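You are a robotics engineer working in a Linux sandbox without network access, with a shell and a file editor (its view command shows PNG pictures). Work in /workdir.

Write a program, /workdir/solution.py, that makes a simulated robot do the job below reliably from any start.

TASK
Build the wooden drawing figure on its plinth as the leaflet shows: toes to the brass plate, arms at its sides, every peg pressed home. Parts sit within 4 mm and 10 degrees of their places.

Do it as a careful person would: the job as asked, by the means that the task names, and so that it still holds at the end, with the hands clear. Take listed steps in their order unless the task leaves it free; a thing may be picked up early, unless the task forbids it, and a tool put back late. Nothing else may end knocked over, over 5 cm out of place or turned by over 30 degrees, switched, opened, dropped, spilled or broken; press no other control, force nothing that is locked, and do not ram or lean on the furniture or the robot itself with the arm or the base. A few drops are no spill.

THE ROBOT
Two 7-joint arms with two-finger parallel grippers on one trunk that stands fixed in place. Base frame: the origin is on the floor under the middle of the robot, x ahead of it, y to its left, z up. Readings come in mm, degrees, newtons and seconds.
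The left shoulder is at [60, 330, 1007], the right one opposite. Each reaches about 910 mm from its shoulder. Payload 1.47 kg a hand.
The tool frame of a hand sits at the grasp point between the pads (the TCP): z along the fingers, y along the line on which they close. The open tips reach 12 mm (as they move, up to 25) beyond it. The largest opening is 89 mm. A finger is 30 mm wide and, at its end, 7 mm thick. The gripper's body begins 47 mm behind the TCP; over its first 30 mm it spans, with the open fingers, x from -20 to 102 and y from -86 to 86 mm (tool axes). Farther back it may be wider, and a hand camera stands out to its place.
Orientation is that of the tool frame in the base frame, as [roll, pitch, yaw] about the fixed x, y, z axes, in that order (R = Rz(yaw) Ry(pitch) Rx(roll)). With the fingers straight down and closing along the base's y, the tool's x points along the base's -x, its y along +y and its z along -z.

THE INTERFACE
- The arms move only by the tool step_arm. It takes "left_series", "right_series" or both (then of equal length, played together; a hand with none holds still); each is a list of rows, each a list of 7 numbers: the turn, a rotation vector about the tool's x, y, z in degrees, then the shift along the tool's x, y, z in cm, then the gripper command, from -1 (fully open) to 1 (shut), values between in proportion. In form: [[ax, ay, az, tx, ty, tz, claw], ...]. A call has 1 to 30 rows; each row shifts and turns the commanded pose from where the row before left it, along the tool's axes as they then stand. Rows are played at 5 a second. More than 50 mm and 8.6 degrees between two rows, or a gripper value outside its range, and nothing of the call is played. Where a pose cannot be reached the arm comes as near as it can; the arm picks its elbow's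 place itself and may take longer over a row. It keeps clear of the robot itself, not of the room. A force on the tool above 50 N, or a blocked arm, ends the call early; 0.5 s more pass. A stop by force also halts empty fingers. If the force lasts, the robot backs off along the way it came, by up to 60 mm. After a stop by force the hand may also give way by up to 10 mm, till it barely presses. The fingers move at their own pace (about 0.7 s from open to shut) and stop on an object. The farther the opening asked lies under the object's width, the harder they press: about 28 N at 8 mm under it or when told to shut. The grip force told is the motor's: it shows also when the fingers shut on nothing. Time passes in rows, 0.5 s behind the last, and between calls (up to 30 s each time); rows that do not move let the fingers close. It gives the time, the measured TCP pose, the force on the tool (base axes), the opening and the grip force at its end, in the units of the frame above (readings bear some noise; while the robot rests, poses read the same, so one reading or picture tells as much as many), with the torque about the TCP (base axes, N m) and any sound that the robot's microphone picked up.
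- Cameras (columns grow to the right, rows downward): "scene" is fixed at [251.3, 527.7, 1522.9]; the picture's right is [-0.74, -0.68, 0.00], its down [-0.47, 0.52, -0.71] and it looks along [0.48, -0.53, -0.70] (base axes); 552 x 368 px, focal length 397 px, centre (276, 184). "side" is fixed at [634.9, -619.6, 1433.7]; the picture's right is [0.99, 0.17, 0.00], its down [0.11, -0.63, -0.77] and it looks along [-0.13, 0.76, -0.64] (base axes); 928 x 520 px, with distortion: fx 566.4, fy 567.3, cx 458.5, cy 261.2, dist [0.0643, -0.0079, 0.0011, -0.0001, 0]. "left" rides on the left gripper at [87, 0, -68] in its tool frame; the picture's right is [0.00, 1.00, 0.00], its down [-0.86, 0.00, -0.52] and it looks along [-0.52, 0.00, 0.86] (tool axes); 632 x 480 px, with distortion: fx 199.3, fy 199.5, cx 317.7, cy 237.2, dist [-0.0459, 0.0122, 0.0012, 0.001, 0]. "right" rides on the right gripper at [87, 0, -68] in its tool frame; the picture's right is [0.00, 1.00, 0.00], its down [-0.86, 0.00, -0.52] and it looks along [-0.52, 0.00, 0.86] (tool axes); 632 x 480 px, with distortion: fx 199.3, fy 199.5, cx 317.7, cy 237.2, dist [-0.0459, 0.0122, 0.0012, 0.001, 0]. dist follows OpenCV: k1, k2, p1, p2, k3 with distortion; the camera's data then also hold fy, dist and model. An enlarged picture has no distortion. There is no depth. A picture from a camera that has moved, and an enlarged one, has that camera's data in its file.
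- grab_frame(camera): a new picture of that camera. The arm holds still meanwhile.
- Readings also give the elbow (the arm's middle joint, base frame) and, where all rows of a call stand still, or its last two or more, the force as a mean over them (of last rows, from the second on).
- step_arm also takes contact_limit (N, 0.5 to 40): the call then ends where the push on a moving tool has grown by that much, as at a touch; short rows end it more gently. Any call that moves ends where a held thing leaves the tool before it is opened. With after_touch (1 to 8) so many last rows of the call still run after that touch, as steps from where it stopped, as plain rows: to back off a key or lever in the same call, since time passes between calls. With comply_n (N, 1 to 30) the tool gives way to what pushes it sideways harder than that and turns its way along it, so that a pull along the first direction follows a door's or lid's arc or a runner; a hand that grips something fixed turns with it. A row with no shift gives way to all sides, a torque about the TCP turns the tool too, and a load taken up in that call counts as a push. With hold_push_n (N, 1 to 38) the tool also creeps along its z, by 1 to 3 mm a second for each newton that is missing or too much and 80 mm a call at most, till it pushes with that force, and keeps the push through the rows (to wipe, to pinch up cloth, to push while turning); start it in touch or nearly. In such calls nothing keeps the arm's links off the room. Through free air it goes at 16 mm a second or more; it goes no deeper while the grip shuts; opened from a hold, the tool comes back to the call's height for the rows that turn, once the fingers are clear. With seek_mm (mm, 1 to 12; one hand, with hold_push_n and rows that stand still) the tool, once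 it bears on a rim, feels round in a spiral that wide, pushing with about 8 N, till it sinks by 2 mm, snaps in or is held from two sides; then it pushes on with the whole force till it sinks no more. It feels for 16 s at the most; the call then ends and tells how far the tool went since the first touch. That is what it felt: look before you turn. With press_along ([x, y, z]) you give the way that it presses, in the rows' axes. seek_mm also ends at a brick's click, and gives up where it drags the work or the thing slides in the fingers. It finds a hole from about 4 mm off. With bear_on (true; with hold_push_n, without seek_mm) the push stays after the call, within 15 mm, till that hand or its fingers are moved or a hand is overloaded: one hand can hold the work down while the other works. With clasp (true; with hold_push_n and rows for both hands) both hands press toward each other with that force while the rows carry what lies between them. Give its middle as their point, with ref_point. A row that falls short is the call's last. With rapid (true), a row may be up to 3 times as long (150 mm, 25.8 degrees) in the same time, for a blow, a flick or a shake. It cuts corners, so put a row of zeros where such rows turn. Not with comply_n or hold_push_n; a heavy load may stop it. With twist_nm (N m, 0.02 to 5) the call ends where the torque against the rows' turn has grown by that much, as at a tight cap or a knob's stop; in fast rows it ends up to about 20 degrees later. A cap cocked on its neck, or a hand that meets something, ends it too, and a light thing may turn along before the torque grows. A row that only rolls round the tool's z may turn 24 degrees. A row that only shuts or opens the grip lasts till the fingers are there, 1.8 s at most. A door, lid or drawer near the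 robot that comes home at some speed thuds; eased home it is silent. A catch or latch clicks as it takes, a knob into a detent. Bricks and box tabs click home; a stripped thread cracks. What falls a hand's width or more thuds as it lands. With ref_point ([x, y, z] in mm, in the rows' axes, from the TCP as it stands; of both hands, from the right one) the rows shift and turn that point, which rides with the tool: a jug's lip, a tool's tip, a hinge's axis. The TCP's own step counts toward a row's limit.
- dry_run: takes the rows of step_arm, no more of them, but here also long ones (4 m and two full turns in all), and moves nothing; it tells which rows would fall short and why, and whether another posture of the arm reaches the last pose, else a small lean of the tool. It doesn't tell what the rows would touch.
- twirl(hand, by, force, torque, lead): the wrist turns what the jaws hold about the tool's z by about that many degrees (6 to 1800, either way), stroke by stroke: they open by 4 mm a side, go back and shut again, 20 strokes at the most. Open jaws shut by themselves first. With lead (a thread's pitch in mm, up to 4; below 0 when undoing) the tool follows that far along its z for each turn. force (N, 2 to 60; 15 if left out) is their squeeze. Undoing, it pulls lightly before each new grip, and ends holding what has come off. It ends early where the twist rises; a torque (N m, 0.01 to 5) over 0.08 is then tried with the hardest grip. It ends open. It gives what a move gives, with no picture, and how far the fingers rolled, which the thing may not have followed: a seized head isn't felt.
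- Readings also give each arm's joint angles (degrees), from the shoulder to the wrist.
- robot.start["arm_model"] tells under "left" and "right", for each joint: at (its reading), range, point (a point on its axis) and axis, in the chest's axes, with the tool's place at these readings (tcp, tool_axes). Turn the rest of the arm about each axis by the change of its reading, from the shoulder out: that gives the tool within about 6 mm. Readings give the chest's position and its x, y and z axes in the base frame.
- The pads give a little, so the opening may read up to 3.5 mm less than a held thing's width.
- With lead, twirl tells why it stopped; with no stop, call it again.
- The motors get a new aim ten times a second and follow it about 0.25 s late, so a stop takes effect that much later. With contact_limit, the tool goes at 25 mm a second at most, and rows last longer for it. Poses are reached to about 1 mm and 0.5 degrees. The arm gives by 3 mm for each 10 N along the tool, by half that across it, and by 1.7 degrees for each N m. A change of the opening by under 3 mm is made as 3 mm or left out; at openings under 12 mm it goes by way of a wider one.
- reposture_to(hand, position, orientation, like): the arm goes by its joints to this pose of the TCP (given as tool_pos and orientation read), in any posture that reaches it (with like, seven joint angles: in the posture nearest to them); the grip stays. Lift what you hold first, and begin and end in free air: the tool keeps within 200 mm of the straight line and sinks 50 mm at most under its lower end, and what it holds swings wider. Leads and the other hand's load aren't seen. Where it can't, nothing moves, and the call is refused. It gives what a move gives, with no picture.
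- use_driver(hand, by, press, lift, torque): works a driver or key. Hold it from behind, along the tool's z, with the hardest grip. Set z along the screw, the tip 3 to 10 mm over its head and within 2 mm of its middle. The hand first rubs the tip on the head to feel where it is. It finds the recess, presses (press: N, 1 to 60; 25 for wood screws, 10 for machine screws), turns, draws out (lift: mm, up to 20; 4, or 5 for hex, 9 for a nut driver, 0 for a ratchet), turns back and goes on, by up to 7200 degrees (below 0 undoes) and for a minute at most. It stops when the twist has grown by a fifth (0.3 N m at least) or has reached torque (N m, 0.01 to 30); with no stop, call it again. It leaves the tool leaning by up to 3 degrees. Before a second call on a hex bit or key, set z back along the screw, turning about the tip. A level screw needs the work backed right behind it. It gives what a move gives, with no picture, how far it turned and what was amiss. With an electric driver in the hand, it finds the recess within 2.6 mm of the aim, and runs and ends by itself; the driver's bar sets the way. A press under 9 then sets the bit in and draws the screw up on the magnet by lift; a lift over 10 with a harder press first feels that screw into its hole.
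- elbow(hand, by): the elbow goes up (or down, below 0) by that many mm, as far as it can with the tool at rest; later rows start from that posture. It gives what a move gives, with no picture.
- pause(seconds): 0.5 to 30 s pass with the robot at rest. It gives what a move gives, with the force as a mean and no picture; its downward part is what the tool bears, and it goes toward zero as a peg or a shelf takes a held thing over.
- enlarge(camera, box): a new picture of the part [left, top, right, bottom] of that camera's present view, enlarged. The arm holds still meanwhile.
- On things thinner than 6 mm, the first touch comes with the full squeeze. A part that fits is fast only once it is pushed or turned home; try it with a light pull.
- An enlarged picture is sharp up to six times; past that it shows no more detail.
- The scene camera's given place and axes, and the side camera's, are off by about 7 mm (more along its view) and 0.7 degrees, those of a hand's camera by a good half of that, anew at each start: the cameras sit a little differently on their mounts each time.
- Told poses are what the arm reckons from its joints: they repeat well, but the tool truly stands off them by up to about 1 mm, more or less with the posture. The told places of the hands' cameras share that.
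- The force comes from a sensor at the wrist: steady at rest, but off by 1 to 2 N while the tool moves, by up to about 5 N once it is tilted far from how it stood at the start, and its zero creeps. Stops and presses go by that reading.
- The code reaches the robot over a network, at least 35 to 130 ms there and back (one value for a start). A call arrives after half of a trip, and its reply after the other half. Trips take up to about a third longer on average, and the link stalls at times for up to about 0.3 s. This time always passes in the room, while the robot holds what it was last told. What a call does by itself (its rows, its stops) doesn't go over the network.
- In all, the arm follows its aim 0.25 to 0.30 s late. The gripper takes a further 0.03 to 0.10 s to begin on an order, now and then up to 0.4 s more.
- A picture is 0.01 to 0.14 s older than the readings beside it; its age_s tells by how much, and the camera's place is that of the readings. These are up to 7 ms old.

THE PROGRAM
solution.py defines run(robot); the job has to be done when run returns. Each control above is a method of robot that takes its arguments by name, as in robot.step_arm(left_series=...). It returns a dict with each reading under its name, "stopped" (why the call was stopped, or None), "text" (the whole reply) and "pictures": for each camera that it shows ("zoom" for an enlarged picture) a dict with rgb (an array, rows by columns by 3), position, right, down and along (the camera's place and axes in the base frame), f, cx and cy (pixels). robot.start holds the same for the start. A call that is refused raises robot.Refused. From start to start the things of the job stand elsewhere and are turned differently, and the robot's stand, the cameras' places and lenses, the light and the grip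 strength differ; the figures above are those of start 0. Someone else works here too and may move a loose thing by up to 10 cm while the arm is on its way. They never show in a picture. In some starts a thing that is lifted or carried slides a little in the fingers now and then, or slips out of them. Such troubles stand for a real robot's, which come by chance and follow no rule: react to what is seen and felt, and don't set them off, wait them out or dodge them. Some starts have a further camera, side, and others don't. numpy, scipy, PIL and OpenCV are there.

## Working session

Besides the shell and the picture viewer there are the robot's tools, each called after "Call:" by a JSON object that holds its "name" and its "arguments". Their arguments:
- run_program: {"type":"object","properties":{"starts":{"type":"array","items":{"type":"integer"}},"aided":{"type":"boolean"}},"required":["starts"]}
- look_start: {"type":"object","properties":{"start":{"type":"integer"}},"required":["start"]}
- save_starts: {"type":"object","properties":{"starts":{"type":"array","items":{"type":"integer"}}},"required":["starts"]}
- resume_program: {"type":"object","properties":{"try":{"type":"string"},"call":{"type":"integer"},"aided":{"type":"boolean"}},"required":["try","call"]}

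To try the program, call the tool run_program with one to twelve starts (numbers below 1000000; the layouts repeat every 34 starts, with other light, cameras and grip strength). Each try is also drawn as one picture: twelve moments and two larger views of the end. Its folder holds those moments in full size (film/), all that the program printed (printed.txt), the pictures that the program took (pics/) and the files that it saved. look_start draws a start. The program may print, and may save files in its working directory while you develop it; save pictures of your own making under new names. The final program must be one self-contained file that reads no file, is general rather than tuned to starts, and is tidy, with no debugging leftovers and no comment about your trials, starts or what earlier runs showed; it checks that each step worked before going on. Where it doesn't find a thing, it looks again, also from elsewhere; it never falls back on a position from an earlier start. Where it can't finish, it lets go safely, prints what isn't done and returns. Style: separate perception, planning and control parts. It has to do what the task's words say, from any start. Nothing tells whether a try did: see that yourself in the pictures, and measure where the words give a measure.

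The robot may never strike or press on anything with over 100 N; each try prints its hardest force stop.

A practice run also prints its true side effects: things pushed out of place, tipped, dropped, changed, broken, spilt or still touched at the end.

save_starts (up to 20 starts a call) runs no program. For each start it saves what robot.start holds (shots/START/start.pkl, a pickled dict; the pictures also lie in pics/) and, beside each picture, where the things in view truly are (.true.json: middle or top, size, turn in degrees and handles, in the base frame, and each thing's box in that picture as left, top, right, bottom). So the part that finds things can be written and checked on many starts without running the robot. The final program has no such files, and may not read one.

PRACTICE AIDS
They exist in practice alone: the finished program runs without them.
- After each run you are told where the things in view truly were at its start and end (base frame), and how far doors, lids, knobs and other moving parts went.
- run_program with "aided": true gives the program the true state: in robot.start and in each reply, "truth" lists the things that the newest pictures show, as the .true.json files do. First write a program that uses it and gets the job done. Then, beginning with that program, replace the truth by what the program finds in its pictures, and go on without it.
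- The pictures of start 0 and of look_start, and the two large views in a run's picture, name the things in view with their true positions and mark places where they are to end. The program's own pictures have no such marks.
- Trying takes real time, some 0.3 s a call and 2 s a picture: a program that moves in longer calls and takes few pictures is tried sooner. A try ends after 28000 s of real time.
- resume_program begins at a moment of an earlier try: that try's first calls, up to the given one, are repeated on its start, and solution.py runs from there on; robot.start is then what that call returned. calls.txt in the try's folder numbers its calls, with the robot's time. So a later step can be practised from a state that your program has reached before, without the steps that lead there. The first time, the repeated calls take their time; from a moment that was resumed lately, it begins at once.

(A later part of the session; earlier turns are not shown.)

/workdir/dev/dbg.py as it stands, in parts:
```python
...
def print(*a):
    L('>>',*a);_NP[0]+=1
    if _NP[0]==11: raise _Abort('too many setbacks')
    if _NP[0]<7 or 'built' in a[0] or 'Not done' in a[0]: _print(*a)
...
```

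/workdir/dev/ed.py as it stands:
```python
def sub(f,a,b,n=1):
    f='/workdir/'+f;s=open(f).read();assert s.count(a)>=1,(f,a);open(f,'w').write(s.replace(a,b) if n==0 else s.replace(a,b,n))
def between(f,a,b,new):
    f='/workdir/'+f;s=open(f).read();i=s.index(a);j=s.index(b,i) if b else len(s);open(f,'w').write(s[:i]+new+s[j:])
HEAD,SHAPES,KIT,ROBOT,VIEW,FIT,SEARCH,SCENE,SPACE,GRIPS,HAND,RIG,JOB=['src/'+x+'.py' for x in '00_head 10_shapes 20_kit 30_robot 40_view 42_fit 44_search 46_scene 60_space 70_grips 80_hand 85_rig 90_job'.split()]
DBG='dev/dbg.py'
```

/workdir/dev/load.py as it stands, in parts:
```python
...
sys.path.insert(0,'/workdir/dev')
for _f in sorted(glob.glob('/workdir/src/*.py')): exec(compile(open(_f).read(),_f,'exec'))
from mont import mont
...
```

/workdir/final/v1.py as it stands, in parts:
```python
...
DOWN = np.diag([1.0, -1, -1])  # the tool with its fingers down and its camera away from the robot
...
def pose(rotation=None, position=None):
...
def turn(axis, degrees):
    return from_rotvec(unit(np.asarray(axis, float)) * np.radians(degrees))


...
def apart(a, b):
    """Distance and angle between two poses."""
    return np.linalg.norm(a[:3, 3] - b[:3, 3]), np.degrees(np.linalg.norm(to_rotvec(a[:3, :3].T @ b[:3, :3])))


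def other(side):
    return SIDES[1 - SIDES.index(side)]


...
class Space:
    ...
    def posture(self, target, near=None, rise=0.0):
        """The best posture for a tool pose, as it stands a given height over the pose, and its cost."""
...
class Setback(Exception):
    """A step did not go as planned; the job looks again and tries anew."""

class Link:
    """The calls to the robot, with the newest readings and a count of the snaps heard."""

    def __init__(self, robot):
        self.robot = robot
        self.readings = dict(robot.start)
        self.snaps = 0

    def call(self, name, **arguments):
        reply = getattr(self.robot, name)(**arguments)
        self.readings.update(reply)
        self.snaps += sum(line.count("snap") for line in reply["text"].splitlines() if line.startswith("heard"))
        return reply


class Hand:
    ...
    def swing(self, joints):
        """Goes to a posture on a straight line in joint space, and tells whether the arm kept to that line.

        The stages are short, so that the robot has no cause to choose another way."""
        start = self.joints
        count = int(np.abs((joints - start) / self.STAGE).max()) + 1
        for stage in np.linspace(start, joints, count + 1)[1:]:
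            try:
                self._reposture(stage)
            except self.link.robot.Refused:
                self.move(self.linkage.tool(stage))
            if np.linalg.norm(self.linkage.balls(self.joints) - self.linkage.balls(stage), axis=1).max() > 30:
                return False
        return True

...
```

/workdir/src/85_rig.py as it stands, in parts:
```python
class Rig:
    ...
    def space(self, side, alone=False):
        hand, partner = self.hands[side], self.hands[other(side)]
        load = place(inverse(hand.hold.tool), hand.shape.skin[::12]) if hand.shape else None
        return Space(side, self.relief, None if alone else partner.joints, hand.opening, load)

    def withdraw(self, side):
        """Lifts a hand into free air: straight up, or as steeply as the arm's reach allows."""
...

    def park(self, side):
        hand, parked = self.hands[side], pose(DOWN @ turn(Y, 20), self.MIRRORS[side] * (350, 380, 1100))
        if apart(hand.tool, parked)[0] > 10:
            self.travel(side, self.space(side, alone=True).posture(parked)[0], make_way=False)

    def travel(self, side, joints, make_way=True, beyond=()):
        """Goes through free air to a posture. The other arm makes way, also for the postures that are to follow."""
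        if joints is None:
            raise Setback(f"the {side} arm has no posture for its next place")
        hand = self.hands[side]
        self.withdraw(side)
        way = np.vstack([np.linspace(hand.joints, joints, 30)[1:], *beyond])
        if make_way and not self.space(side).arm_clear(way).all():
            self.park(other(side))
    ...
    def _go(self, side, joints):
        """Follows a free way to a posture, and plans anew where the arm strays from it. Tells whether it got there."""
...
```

```bash
cd /workdir; cat src/44_search.py src/46_scene.py
```

```text
class Ground:
    """Several views laid onto level planes, with their tones taken relative to those of the table."""

    CORNER, CELL, SIZE = np.array([340.0, -680.0]), 2.0, (320, 680)
    HEIGHTS = TABLE + np.array([9, 15, 23, 33, 45])

    def __init__(self, views):
        self.views = views
        self.cells = self.CORNER + self.CELL * np.moveaxis(np.indices(self.SIZE), 0, -1)
        points = self._plane(TABLE)[::4, ::4]
        self.table_tones = []
        for view in views:
            colours = sample(view.colours, view.project(points))[view.shows(points)]
            self.table_tones.append(np.median(colours[colours[:, 1] >= np.percentile(colours[:, 1], 65)], axis=0))

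    def _plane(self, z):
        return np.dstack([self.cells, np.full(self.SIZE, z)])

    def _layers(self, images, z):
        points = self._plane(z)
        layers = np.array([sample(image, view.project(points)) for view, image in zip(self.views, images)])
        layers[~np.array([view.shows(points, 1) for view in self.views])] = np.nan
        return layers

    def tones(self, z):
        """The median over the views; black where none shows the place."""
        layers = np.sort(self._layers([view.colours - tone for view, tone in zip(self.views, self.table_tones)], z), axis=0)
        counts = np.isfinite(layers).sum(0, keepdims=True)
        return np.nan_to_num(np.take_along_axis(layers, np.maximum(counts - 1, 0) // 2, 0)[0], nan=-2)

    def rectangles(self, feature, half_x, half_y, headings, count):
        """The best places for a rectangle that is full of a feature while its surroundings are not."""
        feature, cell = cv2.resize(feature, None, fx=0.5, fy=0.5, interpolation=cv2.INTER_AREA), 2 * self.CELL
        reach = int((np.hypot(half_x, half_y) + 30) / cell)
        offsets = cell * np.moveaxis(np.mgrid[-reach:reach + 1, -reach:reach + 1], 0, -1)
        scores = []
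        for angle in headings:
            outside = (np.abs(offsets @ turn(Z, angle)[:2, :2]) - (half_x, half_y)).max(-1)
            inner, ring = np.clip(0.5 - outside / cell, 0, 1), np.clip(2.5 - np.abs(outside - 9) / cell, 0, 1)
            scores.append(cv2.filter2D(feature, -1, inner / inner.sum() - ring / ring.sum()))
        scores, middles = np.array(scores), self.cells[::2, ::2] + self.CELL / 2
        for _ in range(count):
            n, row, column = np.unravel_index(np.argmax(scores), scores.shape)
            yield pose(turn(Z, headings[n]), [*middles[row, column], TABLE])
            scores[:, np.linalg.norm(middles - middles[row, column], axis=-1) < 0.9 * (half_x + half_y)] = -1

    def table(self):
        """The outline of the table's top."""
        plain = np.uint8((np.abs(self.tones(TABLE)) < (0.45, 0.16, 0.12)).all(-1))
        _, labels, stats, _ = cv2.connectedComponentsWithStats(cv2.morphologyEx(plain, cv2.MORPH_OPEN, np.ones((5, 5), np.uint8)))
        areas = stats[:, cv2.CC_STAT_AREA]
        return cv2.convexHull(np.float32(self.cells[(labels > 0) & (areas[labels] > 0.15 * areas[1:].max())]))

    def _stacked(self, images, solids, margin, plain):
        """The mean over an image of each view at several heights, leaving out the grippers and some solids."""
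        for view, image in zip(self.views, images):
            for thing, hull in solids + [(gripper, hull) for gripper in view.grippers for hull in gripper.shape.hulls]:
                corners = place(thing.pose, hull.corners)
                corners = corners[place(inverse(view.frame), corners)[:, 2] > 20]
                if len(corners):
                    border = cv2.convexHull(np.int32(view.project(corners)))
                    cv2.polylines(cv2.fillConvexPoly(image, border, np.nan), [border], True, np.nan, margin)
        layers = [self._layers(images, z) for z in self.HEIGHTS]
        return [(np.nansum(layer, 0) + plain) / (np.isfinite(layer).sum(0) + 0.7) for layer in layers]

    def lightness(self, known):
        """For several heights, how much lighter than the table the wood is there, leaving out what is known."""
        images = []
        for view, tone in zip(self.views, self.table_tones):
            light, hue, green = cv2.split(view.colours - np.float32(tone))
            wooden = (np.abs(green) < 0.3) & (light > -0.6) & ((hue > -0.5 * tone[1]) | (light > 0.1))
            weight = cv2.GaussianBlur(np.float32(wooden), (0, 0), 25) + 0.05
            image = np.where(wooden, light - cv2.GaussianBlur(light * wooden, (0, 0), 25) / weight, -0.15)
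            images.append(np.clip(image, -0.3, 0.3).astype(np.float32))
        slabs = {PLINTH: 2, LEG_BOARD: 1, TRUNK_BOARD: 1}  # so many hulls are a dark ground, on which parts show well
        return self._stacked(images, [(thing, hull) for thing in known for hull in thing.shape.hulls[slabs.get(thing.shape, 0):]],
                             1, -0.02)

    def edginess(self, known):
        """For several heights, how many edges show there, leaving out what is known."""
        powers = [(view.tensor[..., 0] + view.tensor[..., 2]) / (3 * view.grain) ** 2 for view in self.views]
        return self._stacked([np.float32(power / (power + 1)) for power in powers],
                             [(thing, hull) for thing in known for hull in thing.shape.hulls], 5, 0.1)[:3]

    def blobs(self, layers, width, border):
        """The middles of patches of about a given width that stand out, so far within the table; the clearest first."""
        sigma = 0.3 * width / self.CELL
        response = np.array([cv2.GaussianBlur(layer, (0, 0), sigma) - cv2.GaussianBlur(layer, (0, 0), 2 * sigma)
                             for layer in layers], np.float32)
        best = response.max(0)
        size = 2 * int(0.3 * width / self.CELL) + 1
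        rows, columns = np.nonzero((best == cv2.dilate(best, np.ones((size, size), np.uint8))) & (best > 0.01))
        points = np.c_[self.cells[rows, columns], self.HEIGHTS[response.argmax(0)[rows, columns]] - 5]
        return [point for point in points[np.argsort(-best[rows, columns])]
                if cv2.pointPolygonTest(self.table, point[:2].tolist(), True) > border]


def spread_directions(count):
    n = np.arange(count) + 0.5
    z, angle = 1 - 2 * n / count, n * np.pi * (3 - np.sqrt(5))
    return np.c_[np.sqrt(1 - z ** 2) * np.cos(angle), np.sqrt(1 - z ** 2) * np.sin(angle), z]


class Templates:
    """The outlines of one shape from all sides, to find it near a place however it is turned."""

    POINTS, BINS, WINDOW = 40, 12, 8

    def __init__(self, shape):
        self.shape, self.cell = shape, max(1.2, shape.radius / 15)
        self.directions = spread_directions(300)
        self.points, self.tangents = np.zeros((2, len(self.directions), self.POINTS, 3))
        for n, direction in enumerate(self.directions):
            points, tangents, _ = outline(shape, shape.middle + 1000 * direction, 150)
            chosen = np.linspace(0, len(points) - 1, self.POINTS).astype(int)
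            self.points[n], self.tangents[n] = points[chosen] - shape.middle, tangents[chosen]
        spins = np.radians(np.arange(0, 360 / shape.symmetry, 15) if shape.symmetry else [0])
        axes = np.array([turn_onto(Z, axis) for axis in spread_directions(220 if shape.symmetry else 400)])
        self.rotations = (axes[:, None] @ about(2, spins)).reshape(-1, 3, 3)
        self.rest = -(self.rotations[:, 2] @ (shape.corners - shape.middle).T).min(1)

    @classmethod
    @functools.cache
    def of(cls, shape):
        return cls(shape)

    def _responses(self, view, centre, axes, known):
        """For each direction, how clearly an edge shows in each cell of a small map around a place."""
        half = int(self.shape.radius / self.cell) + self.WINDOW + 2
        size, fine = 2 * half + 1, 2 * int(np.ceil(view.scale(centre) * self.cell / 2))

        def grid(factor):
            steps = ((np.arange(size * factor) + 0.5) / factor - 0.5 - half) * self.cell
            return centre + steps[:, None, None] * axes[1] + steps[:, None] * axes[0]

        colours = cv2.resize(sample(view.colours, view.project(grid(fine))), (2 * size,) * 2, interpolation=cv2.INTER_AREA)
        tensor = edge_tensor(colours - cv2.GaussianBlur(colours, (0, 0), 2.5), 0.7)
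        cells = grid(1).reshape(-1, 3)
        unseen = hidden(cells + 6 * axes[2], view.eye, known + view.grippers, 1.0) | ~view.shows(cells)
        responses = []
        for angle in np.arange(self.BINS) * np.pi / self.BINS:
            strength = cv2.dilate(edge_strength(tensor, np.cos(angle), np.sin(angle)), np.ones((2, 2), np.uint8))[1::2, 1::2]
            responses.append(np.where(unseen.reshape(size, size), 0.3, strength ** 2 / (strength ** 2 + 0.02 ** 2)))
        return np.uint8(255 * np.array(responses)), half

    def _scores(self, view, centre, known):
        """For each rotation and each shift across the line of sight, how well the outline matches."""
        sight = unit(view.eye - centre)
        axes = turn_onto(Z, sight).T
        responses, half = self._responses(view, centre, axes, known)
        nearest = np.argmax(sight @ self.rotations @ self.directions.T, axis=1)
        onto = np.swapaxes(axes[:2] @ self.rotations, 1, 2)
        cells = np.round(self.points[nearest] @ onto / self.cell).astype(int) + half - self.WINDOW
        along = self.tangents[nearest] @ onto
        bins = np.round(np.arctan2(along[..., 0], -along[..., 1]) / np.pi * self.BINS).astype(int) % self.BINS
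        windows = np.lib.stride_tricks.sliding_window_view(responses, (2 * self.WINDOW + 1,) * 2, (1, 2))
        scores = np.zeros((len(cells), *windows.shape[-2:]), np.uint16)
        for n in range(self.POINTS):
            scores += windows[bins[:, n], cells[:, n, 1], cells[:, n, 0]]
        return scores / np.float32(255 * self.POINTS), axes

    def guesses(self, centre, views, known, count):
        """The likeliest poses near a place, all different, each with its score."""
        maps = [self._scores(view, centre, known) for view in views]
        promising = np.argsort(-sum(scores.max((1, 2)) for scores, _ in maps))[:200]
        shifts = np.moveaxis(np.mgrid[-7:8, -7:8, -4:5], 0, -1).reshape(-1, 3)
        total = 0
        for scores, axes in maps:
            columns, rows = np.clip(np.round(axes[:2] @ shifts.T).astype(int) + self.WINDOW, 0, 2 * self.WINDOW)
            total = total + scores[promising][:, rows, columns] / len(maps)
        middles = centre + shifts * self.cell
        total[middles[:, 2] < TABLE + self.rest[promising, None] - 2 * self.cell] = 0
        found = []
        for n in np.argsort(-total.max(1)):
            rotation, middle = self.rotations[promising[n]], middles[np.argmax(total[n])]
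            frame = pose(rotation, middle - rotation @ self.shape.middle)
            if all(unlike(self.shape, frame, taken)[1] > 28 for _, taken in found):
                found.append((float(total[n].max()), frame))
            if len(found) == count:
                break
        return found


def likenesses(shape, frame, near):
    """The poses in which a shape looks as it does in a given one; of a round shape's, the nearest to another pose."""
    if shape.symmetry:
        return [frame @ pose(turn(Z, 360 * n / shape.symmetry)) for n in range(shape.symmetry)]
    return [pose(turn_onto(near[:3, 2], frame[:3, 2]) @ near[:3, :3], frame[:3, 3])]


def unlike(shape, a, b):
    """How far a shape's middle is shifted, and by what angle it is turned, between two poses."""
    return (np.linalg.norm(place(a, shape.middle) - place(b, shape.middle)),
            min(apart(like, b)[1] for like in likenesses(shape, a, b)))


def best_views(point, views, known, count):
    """The views that show a place largest, with nothing known in the way."""
    probes = point + 8 * np.array([X, -X, Y, -Y, Z])
    shares = [(view.shows(probes, 10) & ~hidden(probes, view.eye, known + view.grippers, 0)).mean() for view in views]
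    ranked = sorted(zip(shares, views), key=lambda pair: -pair[0] * pair[1].scale(point))
    return [view for share, view in ranked if share > 0.5][:count]


def toppled(thing):
    """The pose nearby in which a thing lies lowest on a level top."""
    tilts = np.radians(np.moveaxis(np.mgrid[-9:10, -9:10, :1], 0, -1).reshape(-1, 3))
    rotations = Rotation.from_rotvec(tilts).as_matrix() @ thing.pose[:3, :3]
    heights = -(rotations[:, 2] @ (thing.shape.corners - thing.shape.middle).T).min(1)
    rotation = rotations[np.argmin(heights + 1.5 * np.linalg.norm(tilts, axis=1))]
    return pose(rotation, thing.middle - rotation @ thing.shape.middle)


def match_near(shape, centre, views, known, close=False, expected=()):
    """The pose near a place in which a shape best fits the views, as a thing, with its agreement.

    Close views show the arm's own error, so they are fitted too. Expected poses are tried beside the likeliest."""
    views = best_views(centre, views, known, 5)

    def fit(frame, tilt=90.0):
        thing, trial = Thing(shape, frame), [copy.copy(view) for view in views]
        ties = [Rest(thing, [base for base in known if base.shape in BASES]),
                Tie(thing, frame, (50, 50, 50, tilt, tilt, 90), axes=frame[:3, :3].T)]
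        Adjustment([thing], trial, known, ties, trial if close else ()).run((4, 3, 2.5, 2, 2, 1.5, 1.2, 1, 1), 80)
        return agreement(thing, trial, known, 0.6), thing

    guesses = Templates.of(shape).guesses(centre, views[:4], known, 5) if views else []
    frames = [*expected, *(frame for score, frame in guesses if score > max(0.36, 0.88 * guesses[0][0]))]
    best = max(map(fit, frames), key=lambda pair: pair[0], default=(0.0, None))
    if best[0] > 0.3:
        rolls = [rolled(best[1].pose, angle) for angle in range(45, 360, 45) if shape is ARM]
        best = max(best, fit(toppled(best[1]), 0.5), *map(fit, rolls), key=lambda pair: pair[0])
    return best


NUDGES = 4 * np.array([0 * X, X, -X, Y, -Y])  # shifts from which a fit is begun anew


def tie_of(thing):
    """What is known of a thing's pose from the way in which it stands."""
    if thing.shape in BASES or thing.shape is LEAFLET:
        return Tie(thing, seat(*thing.pose[:2, 3], TABLE, heading(thing.pose)), (30, 30, 0.2, 0.05, 0.05, 20))
    if thing.base is None:
        return Tie(thing, thing.pose.copy(), (3, 3, 3, 6, 6, 6))
    play = 0.4 + 0.003 * thing.seat[2, 3] if thing.shape.pegs else 3
    swing = 10 if thing.shape.swings or thing.shape.symmetry and thing.base.shape is not PLINTH else 0.5
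    return Tie(thing, thing.seat, (play, play, 0.6, 1.2, 1.2, swing), thing.base)


def settle(things, views, others=(), reaches=(3, 2, 1.5, 1, 0.8, 0.8), **freedoms):
    return Adjustment(things, views, others, [tie_of(thing) for thing in things], **freedoms).run(reaches)


def recheck(part, views, others):
    """Refits a loose part close to where it was seen before, and gives its agreement."""
    tilt, covers, trials = 3 if part.base is None else 1, [thing for thing in others if thing is not part], []
< truncated lines 260-280 >
...n zip(views, corrections):
            view.correction = correction
        trial = Thing(part.shape, frame)
        play = slide * np.array([1, 0.3, 1 if len(views) > 1 else 0.15, 1, 2, 1])
        tie = Tie(trial, frame.copy(), play, axes=frame[:3, :3].T @ axes)
        Adjustment([trial], views, others, [tie], views[1:], landmarks).run(reaches, 100)
        score = np.mean([agreement(trial, [view], others, 0.8) for view in views])
        return score, trial.pose, [view.correction for view in views]

    found = [fit(part.pose, 2, (4, 3, 2, 1.5, 1, 0.8))]
    if found[0][0] < 0.65 and any(len(trace) > 20 for trace in traces([part], views, others)):
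        pinch = tool @ pose(None, 16 * Z)
        shifts = [0 * Z, -6 * Z] + [6 * Z, 6 * sight, -6 * sight] * (len(views) > 1)
        for angle, shift in [(angle, 0 * Z) for angle in (-14, 14, -28, 28)] + [(0, shift) for shift in shifts]:
            moved = shifted(pinch @ pose(turn(Y, angle)) @ inverse(pinch) @ part.pose, shift)
            found.append(fit(moved, 5, (6, 5, 4, 3, 2, 1.5, 1, 0.8, 0.8)))
    best = max(found, key=lambda trial: trial[0] + 0.07 * (trial is found[0]))
    if part.shape is ARM and len(views) > 1:
        found = [best] + [fit(rolled(best[1], angle), 2, (4, 3, 2, 1.5, 1, 0.8)) for angle in (-10, 10, -20, 20)]
        best = max(found, key=lambda trial: trial[0] + 0.02 * (trial is found[0]))
    _, part.pose, corrections = best
    for view, correction in zip(views, corrections):
        view.correction = correction
    return min((trace.matches(0.8).mean() for trace in traces([part], views, others) if len(trace) > 20), default=None)


def fit_figure(scene, views, carried=()):
    """Refits the figure, and parts that are carried over it, to close views. The first view sets the frame."""
    plinth, parts = scene.plinth, list(scene.figure.values())[1:]
    ties = [Tie(plinth, plinth.pose.copy(), (1.5, 1.5, 0.4, 0.05, 0.05, 1))] + [tie_of(part) for part in parts]
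    ties += [Tie(part, part.pose.copy(), (1, 1, 1, 1.5, 1.5, 1.5)) for part in carried]
    Adjustment([plinth, *parts, *carried], views, scene.things(), ties, views[1:]).run((4, 3, 2.5, 2, 1.5, 1.2, 1, 0.8, 0.8))


def fit_seated(part, views, others, landmarks):
    """Refits a part of the figure, which may have swung round on its peg, and gives its agreement."""
    covers, trials = [thing for thing in others if thing is not part], []
    for swing in (0, -14, 14, -28, 28) if part.shape.swings else (0,):
        spin, copies = seat(0, 0, 0, swing), [copy.copy(view) for view in views]
        trial = Thing(part.shape, part.pose @ spin, part.base, part.seat @ spin)
        settle([trial], copies, covers, loose_views=copies, landmarks=landmarks)
        trials.append((agreement(trial, copies, covers, 0.6), trial.pose))
    score, part.pose = max(trials, key=lambda trial: trial[0] + 0.04 * (trial is trials[0]))
    return score


def fit_mount(tie, view):
    """Fits a camera's mount to a view of the hand's own fingers."""
    trials = []
    for shift in itertools.product(np.linspace(-5, 5, 5), repeat=2):
        tie.thing.pose, view.mount.correction = tie.expected, pose(None, (*shift, 0))
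        Adjustment([], [], fingers=[(tie, view)]).run((1.5, 1.5, 1.5, 1, 0.8))
        trials.append((agreement(tie.thing, [view], [], 0.3), tie.thing.pose, view.mount.correction))
    _, tie.thing.pose, view.mount.correction = max(trials, key=lambda trial: trial[0])


def align(view, landmarks, others):
    """Fits a view to things whose places are known."""
    Adjustment([], [view], others, loose_views=[view], landmarks=landmarks).run((5, 4, 3, 2.5, 2, 1.5))


def overlap(a, b):
    """How deeply two things reach into each other; negative for a gap."""
    if np.linalg.norm(a.middle - b.middle) > a.shape.radius + b.shape.radius + 20:
        return -np.inf
    points = place(inverse(b.pose) @ a.pose, np.vstack([a.shape.skin[::3], a.shape.middle]))
    return max(hull.depth(points).max() for hull in b.shape.hulls)


class Scene:
    """All that is known to be on the table."""

    def __init__(self, plinth, boards, leaflet):
        self.plinth, self.boards, self.leaflet = plinth, boards, leaflet
        self.figure = {"plinth": plinth}  # the places of the figure that are filled
        self.loose = []
        self.held = []  # the kinds of the parts that are in the hands

    def things(self, without=()):
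        everything = [*self.figure.values(), *self.boards, *self.loose, self.leaflet]
        return [thing for thing in everything if thing is not None and thing not in without]

    def front(self):
        """The x from which on there is surely table: where the boards begin."""
        return float(np.mean([board.middle[0] for board in self.boards])) - 85

    def target(self, step):
        """Where the part of a step belongs: upright, facing as the plinth does, over the holes of its bearers."""
        bearers = [self.figure[name] for name in step.bearers]
        frames = [bearer.pose if bearer is self.plinth else bearer.pose @ inverse(bearer.seat) for bearer in bearers]
        return pose((self.plinth.pose @ step.seat)[:3, :3], np.mean([place(frame, step.seat[:3, 3]) for frame in frames], 0))

    def expected(self, step):
        """The part of a step as it should stand."""
        return Thing(step.shape, self.target(step), self.plinth, step.seat)

    def askew(self, step, part):
        """The angle by which a part in the place of a step has to be turned about its peg."""
        angles = [heading(self.target(step) @ inverse(frame)) for frame in likenesses(step.shape, part.pose, part.pose)]
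        return min(angles, key=abs) if step.shape.swings else 0.0

    def missing(self):
        """The kinds of the parts that are neither built in nor seen, the largest first."""
        shapes = [step.shape for step in STEPS]
        for shape in [thing.shape for thing in self.things()] + self.held:
            if shape in shapes:
                shapes.remove(shape)
        return sorted(shapes, key=lambda shape: -shape.radius)


class Survey:
    """Reads a scene from pictures of the whole table."""

    ROUGH = (14, 10, 8, 6, 4, 3, 2, 2, 1.5)
    GREY, BROWN, PAPER = (-0.25, -0.49, -0.1), (-0.5, -0.02, -0.18), (0.2, -0.33, -0.09)  # tones, against the table's
    LIKELY, FOUND, SURE = 0.33, 0.42, 0.66  # agreements

    def __init__(self, views):
        self.views, self.ground = views, Ground(views)
        self.tones = self.ground.tones(TABLE + BOARD_TOP)

    @staticmethod
    def _like(tones, tone):
        return np.float32(np.exp(-0.5 * np.sum(((tones - tone) / (0.25, 0.15, 0.07)) ** 2, axis=-1)))

    def _best(self, shape, frames, others=(), reaches=ROUGH):
        """The best fitting of several guesses, with its agreement."""
        things = [Thing(shape, frame) for frame in frames]
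        for thing in things:
            settle([thing], self.views, others, reaches)
        return max(((agreement(thing, self.views, others, 1.0), thing) for thing in things), key=lambda pair: pair[0])

    def _polished(self, shape, frame, others=()):
        """The best fit around a pose, which may have caught a wrong one of several parallel edges."""
        return self._best(shape, [frame @ pose(None, nudge) for nudge in NUDGES], others, (3, 2.5, 2, 1.5, 1, 1))

    def fixtures(self, fingers):
        """The plinth, the boards and the leaflet. With views of the fingers, the cameras' mounts are refined too."""
        slabs = [Thing(LEG_BOARD, frame) for frame in self.ground.rectangles(self._like(self.tones, self.GREY), 85, 85, range(0, 90, 3), 2)]
        settle(slabs, self.views, reaches=self.ROUGH, fingers=fingers)
        quarters = [[slab.pose @ seat(0, 0, 0, angle) for angle in range(0, 360, 90)] for slab in slabs]
        racks = np.array([[self._rack_agreement(frame) for frame in frames] for frames in quarters])
        which, quarter = np.unravel_index(np.argmax(racks), racks.shape)
        scores, boards = zip(self._polished(LEG_BOARD, max(quarters[1 - which], key=self._filling)),
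                             self._polished(TRUNK_BOARD, quarters[which][quarter]))
        _, plinth = self._best(PLINTH, map(self._toward_plate, self.ground.rectangles(
            self._like(self.tones, self.BROWN), 60, 50, range(0, 180, 4), 2)), boards)
        score, plinth = self._polished(PLINTH, plinth.pose, boards)
        if min(*scores, score) < 0.35 or racks.max() < 0.25:
            return None
        return Scene(plinth, boards, self._best(LEAFLET, [self._paper_frame()], boards)[1])

    def _paper_frame(self):
        """The pose of the leaflet in which paper shows just within the borders of its face, and none just beyond them."""
        foot, top = LEAFLET.pieces[0].rings[:, 0]
        sides = [(foot + share * (top - foot)) * (sign, 1, 1) for share in np.linspace(0.05, 0.6, 6) for sign in (1, -1)]
        borders = np.array(sides + [foot * (share, 1, 1) for share in np.linspace(-0.9, 0.9, 12)])
        inward = 8 * np.array([-np.sign(point[0]) * X for point in sides] + [unit(top - foot)] * 12)
        probes = np.concatenate([borders + inward, borders - inward * (1, 1, 0)])
        places = np.moveaxis(np.mgrid[700:980:6, -400:401:8, TABLE:TABLE + 1], 0, -1).reshape(-1, 3)
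        papers = [cv2.GaussianBlur(self._like(view.colours - tone, self.PAPER), (0, 0), 2)
                  for view, tone in zip(self.views, self.ground.table_tones)]
        options = []
        for angle in range(-111, -68, 3):
            points, scores = places[:, None] + probes @ turn(Z, angle).T, 0
            for view, paper in zip(self.views, papers):
                within, beyond = np.split(sample(paper, view.project(points)), 2, axis=1)
                scores += ((within - beyond) * view.shows(points[:, len(borders):])).sum(1)
            options.append((scores.max(), seat(*places[np.argmax(scores)], angle)))
        return max(options, key=lambda option: option[0])[1]

    def _rack_agreement(self, frame):
        """How well the rack of a trunk board shows near a pose."""
        rack, arms = Thing(ARM_RACK, frame), [Thing(shape, frame @ where) for shape, _, where in PACKING if shape is ARM]
        Adjustment([rack], self.views, arms, [Tie(rack, frame, (3, 3, 0.3, 0.1, 0.1, 1.5))]).run((4, 3, 2, 1.5), 80)
        return agreement(rack, self.views, arms, 0.8)

    def _filling(self, frame):
        """How well the holes of a leg board and the parts that should stand in them show."""
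        parts = [Thing(shape, frame @ where) for shape, base, where in PACKING if base is LEG_BOARD]
        return (agreement(Thing(LEG_BOARD, frame), self.views, [], 1.2)
                + 0.1 * sum(agreement(part, self.views, [], 1.5) for part in parts))

    def _toward_plate(self, frame):
        """Of the plinth's two ways round, that with the light brass plate at its front."""
        def brassiness(candidate):
            plate = place(candidate, [(x, y, 0) for x in range(-18, 19, 3) for y in (-45, -42, -39)])
            tones = sample(self.tones, (plate[None, :, 1::-1] - Ground.CORNER[::-1]) / Ground.CELL)[0]
            return np.mean(tones @ [1, 0.5, 1])

        return max((frame, frame @ pose(turn(Z, 180))), key=brassiness)

    def seated(self, shape, base, where, known):
        """The part in a seat, if the pictures show it there."""
        views = best_views(place(base.pose @ where, shape.middle), self.views, [], 6)
        for swing in (0, -25, 25, -50, 50) if shape.swings else (0,):
            part = Thing(shape, base.pose @ where @ seat(0, 0, 0, swing), base, where @ seat(0, 0, 0, swing))
            settle([part], views, known, (3, 2, 1.5, 1.5, 1, 1))
            distance, angle = apart(part.pose, base.pose @ part.seat)
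            score = agreement(part, views, known, 0.8)
            if score > self.FOUND and distance < 6 and lean(part.pose) < 6:
                part.seat = inverse(base.pose) @ seat(*place(base.pose, where[:3, 3]), heading(part.pose))
                return part
        return None

    def known_parts(self, scene, before, pressed):
        """Enters the parts that stand in the figure or on the boards, and those that still lie where they did before.

        Gives the parts that lay about before and do not show there now."""
        for step in STEPS:
            if step.name in pressed:
                scene.figure[step.name] = Thing(step.shape, scene.plinth.pose @ step.seat, scene.plinth, step.seat)
            elif before is not None and pressed.issuperset(step.bearers):
                part = self.seated(step.shape, scene.plinth, step.seat, scene.things())
                scene.figure.update({step.name: part} if part else {})
        lying = [part for part in before.loose if part.base is None] if before else []
        scene.loose += [part for part in lying if recheck(Thing(part.shape, part.pose), self.views, scene.things()) > self.FOUND]
        for shape, base_shape, where in PACKING:
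            if shape in scene.missing():
                board = next(board for board in scene.boards if board.shape is base_shape)
                scene.loose += filter(None, [self.seated(shape, board, where, scene.things())])
        return [part for part in lying if part not in scene.loose]

    def cues(self, known):
        return self.ground.lightness(known), self.ground.edginess(known)

    def places(self, shape, cues, known, depth):
        """Where a shape may lie: so many patches that are light, and half as many that are rich in edges."""
        light, edgy = ([blob for blob in self.ground.blobs(layers, factor * shape.girth, border) if not covered(blob, known)]
                       for layers, factor, border in zip(cues, (1, 1.7), (10, 40)))
        return light[:depth] + [blob for blob in edgy[:depth // 2]
                                if all(np.linalg.norm((blob - taken)[:2]) > 8 for taken in light[:depth])]

    def strays(self, scene, depth):
        """Guesses at the parts that lie about, the best first."""
        known, wanted, guesses = scene.things(), scene.missing(), []
        cues = self.cues(known)
        for shape in dict.fromkeys(wanted):
            for blob in self.places(shape, cues, known, depth):
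                score, part = match_near(shape, blob, self.views, known) if shape in wanted else (0, None)
                if score > self.LIKELY and all(overlap(part, thing) < 4 for thing in known):
                    guesses.append((score, part))
                    if score > self.SURE:
                        known.append(part)
                        wanted.remove(shape)
        distinct = []
        for _, part in sorted(guesses, key=lambda guess: -guess[0]):
            if all(overlap(part, taken) < 4 for taken in distinct):
                distinct.append(part)
        return distinct


def covered(point, things):
    return any(hull.depth(place(inverse(thing.pose), point)) > 0 for thing in things for hull in thing.shape.hulls)
```

```bash
cd /workdir; cat > /tmp/e.py <<'EOF'
exec(open('/workdir/dev/ed.py').read())
sub(RIG,'''    def park(self, side):
        hand, parked = self.hands[side], pose(DOWN @ turn(Y, 20), self.MIRRORS[side] * (350, 380, 1100))
        if apart(hand.tool, parked)[0] > 10:
            self.travel(side, self.space(side, alone=True).posture(parked)[0], make_way=False)
''','''    def park(self, side):
        """Takes an arm out of the way. Where the other one bars its path, that one goes first."""
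        if not (self._retire(side) or self._retire(other(side)) and self._retire(side)):
            raise Setback(f"the {side} arm found no free way")

    def _retire(self, side):
        parked = pose(DOWN @ turn(Y, 20), self.MIRRORS[side] * (350, 380, 1100))
        if apart(self.hands[side].tool, parked)[0] < 10:
            return True
        self.withdraw(side)
        joints, _ = self.space(side, alone=True).posture(parked)
        return joints is not None and self._go(side, joints)
''')
sub(HAND,'''class Link:
''','''class Refusal(Setback):
    """The robot refused a call, and nothing moved."""


class Link:
''')
sub(HAND,'''        reply = getattr(self.robot, name)(**arguments)
''','''        try:
            reply = getattr(self.robot, name)(**arguments)
        except self.robot.Refused as refused:
            raise Refusal(f"{name} was refused: {refused}") from refused
''')
sub(HAND,'except self.link.robot.Refused:','except Refusal:')
EOF
python3 /tmp/e.py; cat src/*.py > /tmp/all.py; awk 'length>128 {print FILENAME": "FNR": "length": "$0}' src/*.py; python3 - <<'EOF'
import re
s=open('/tmp/all.py').read()
print([s[:m.start()].count('\n')+1 for m in re.finditer(r'\n\n\n\n',s)])
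import glob
for f in sorted(glob.glob('/workdir/src/*.py')):
    t=open(f).read();print(f,repr(t[:6]),repr(t[-4:]))
EOF
python3 -m pycodestyle --version; python3 -m pyflakes --version
```

```text
src/42_fit.py: 169: 131:             self._add([(camera, np.diag(1 / play))], -np.r_[camera.correction[:3, 3], to_rotvec(camera.correction[:3, :3])] / play)
src/44_search.py: 53: 130:         _, labels, stats, _ = cv2.connectedComponentsWithStats(cv2.morphologyEx(plain, cv2.MORPH_OPEN, np.ones((5, 5), np.uint8)))
src/44_search.py: 79: 130:         return self._stacked(images, [(thing, hull) for thing in known for hull in thing.shape.hulls[slabs.get(thing.shape, 0):]],
src/46_scene.py: 182: 140:         slabs = [Thing(LEG_BOARD, frame) for frame in self.ground.rectangles(self._like(self.tones, self.GREY), 85, 85, range(0, 90, 3), 2)]
src/46_scene.py: 260: 129:         scene.loose += [part for part in lying if recheck(Thing(part.shape, part.pose), self.views, scene.things()) > self.FOUND]
src/60_space.py: 139: 129:             if node is None or self.linkage.slack(node) < 8 or self._room(node).min() < 0 or not self.passable(branch[-1], node):
src/70_grips.py: 63: 130:                 if points[:, 2].min() > depth - 64 and not ((np.abs(wide[:, 0] - offset) < 17) & (wide[:, 2] < depth + 1)).any()])
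src/70_grips.py: 168: 129:         return next(filter(self.approachable, sorted(stances.values(), key=lambda stance: stance.cost + stance.grip.cost)), None)
src/70_grips.py: 294: 132:         spaces = {side: Space(side, self.goal.bare, None, 50, place(inverse(tools[side]), self.shape.skin[::12])) for side in SIDES}
src/70_grips.py: 421: 129:     tilt = min(tilts, key=lambda t: place(hold, shape.middle) @ (turn(Y, t) @ DOWN)[2] - lowest(turn(Y, t) @ DOWN) + abs(t) / 40)
src/70_grips.py: 426: 132:                     + 1.5 * (not in_the_open(relief, (x, y), 70)), x, y) for x in xs for y in ys if in_the_open(relief, (x, y), 60))
src/90_job.py: 172: 131:         return corrected(stance.tool, part.pose @ inverse(expected)) if score > self.SEEN and distance < 5 and angle < 10 else None
src/90_job.py: 291: 129:         views = [rig.picture(side, centre, span) for side in (hand.side, watcher) if side == hand.side or rig.sees(side, centre)]
[234, 513, 1494, 2139]
/workdir/src/00_head.py '"""Bui' ')]\n\n'
/workdir/src/10_shapes.py '\n# ===' '])\n\n'
/workdir/src/20_kit.py '\n\n# Th' '))]\n'
/workdir/src/30_robot.py '\nFULL_' 'S}\n\n'
/workdir/src/40_view.py '\n\n# ==' '* 2\n'
/workdir/src/42_fit.py '\n\ndef ' '@ b\n'
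/workdir/src/44_search.py '\n\nclas' 'est\n'
/workdir/src/46_scene.py '\n\nNUDG' 'ls)\n'
/workdir/src/60_space.py '\n# ===' 'ii\n\n'
/workdir/src/70_grips.py '\n\n@dat' 'nd)\n'
/workdir/src/80_hand.py '\n# ===' '")\n\n'
/workdir/src/85_rig.py '\n\nclas' 'ews\n'
/workdir/src/90_job.py '\n\nclas' 'n()\n'
python3.13: No module named pycodestyle
python3.13: No module named pyflakes
```

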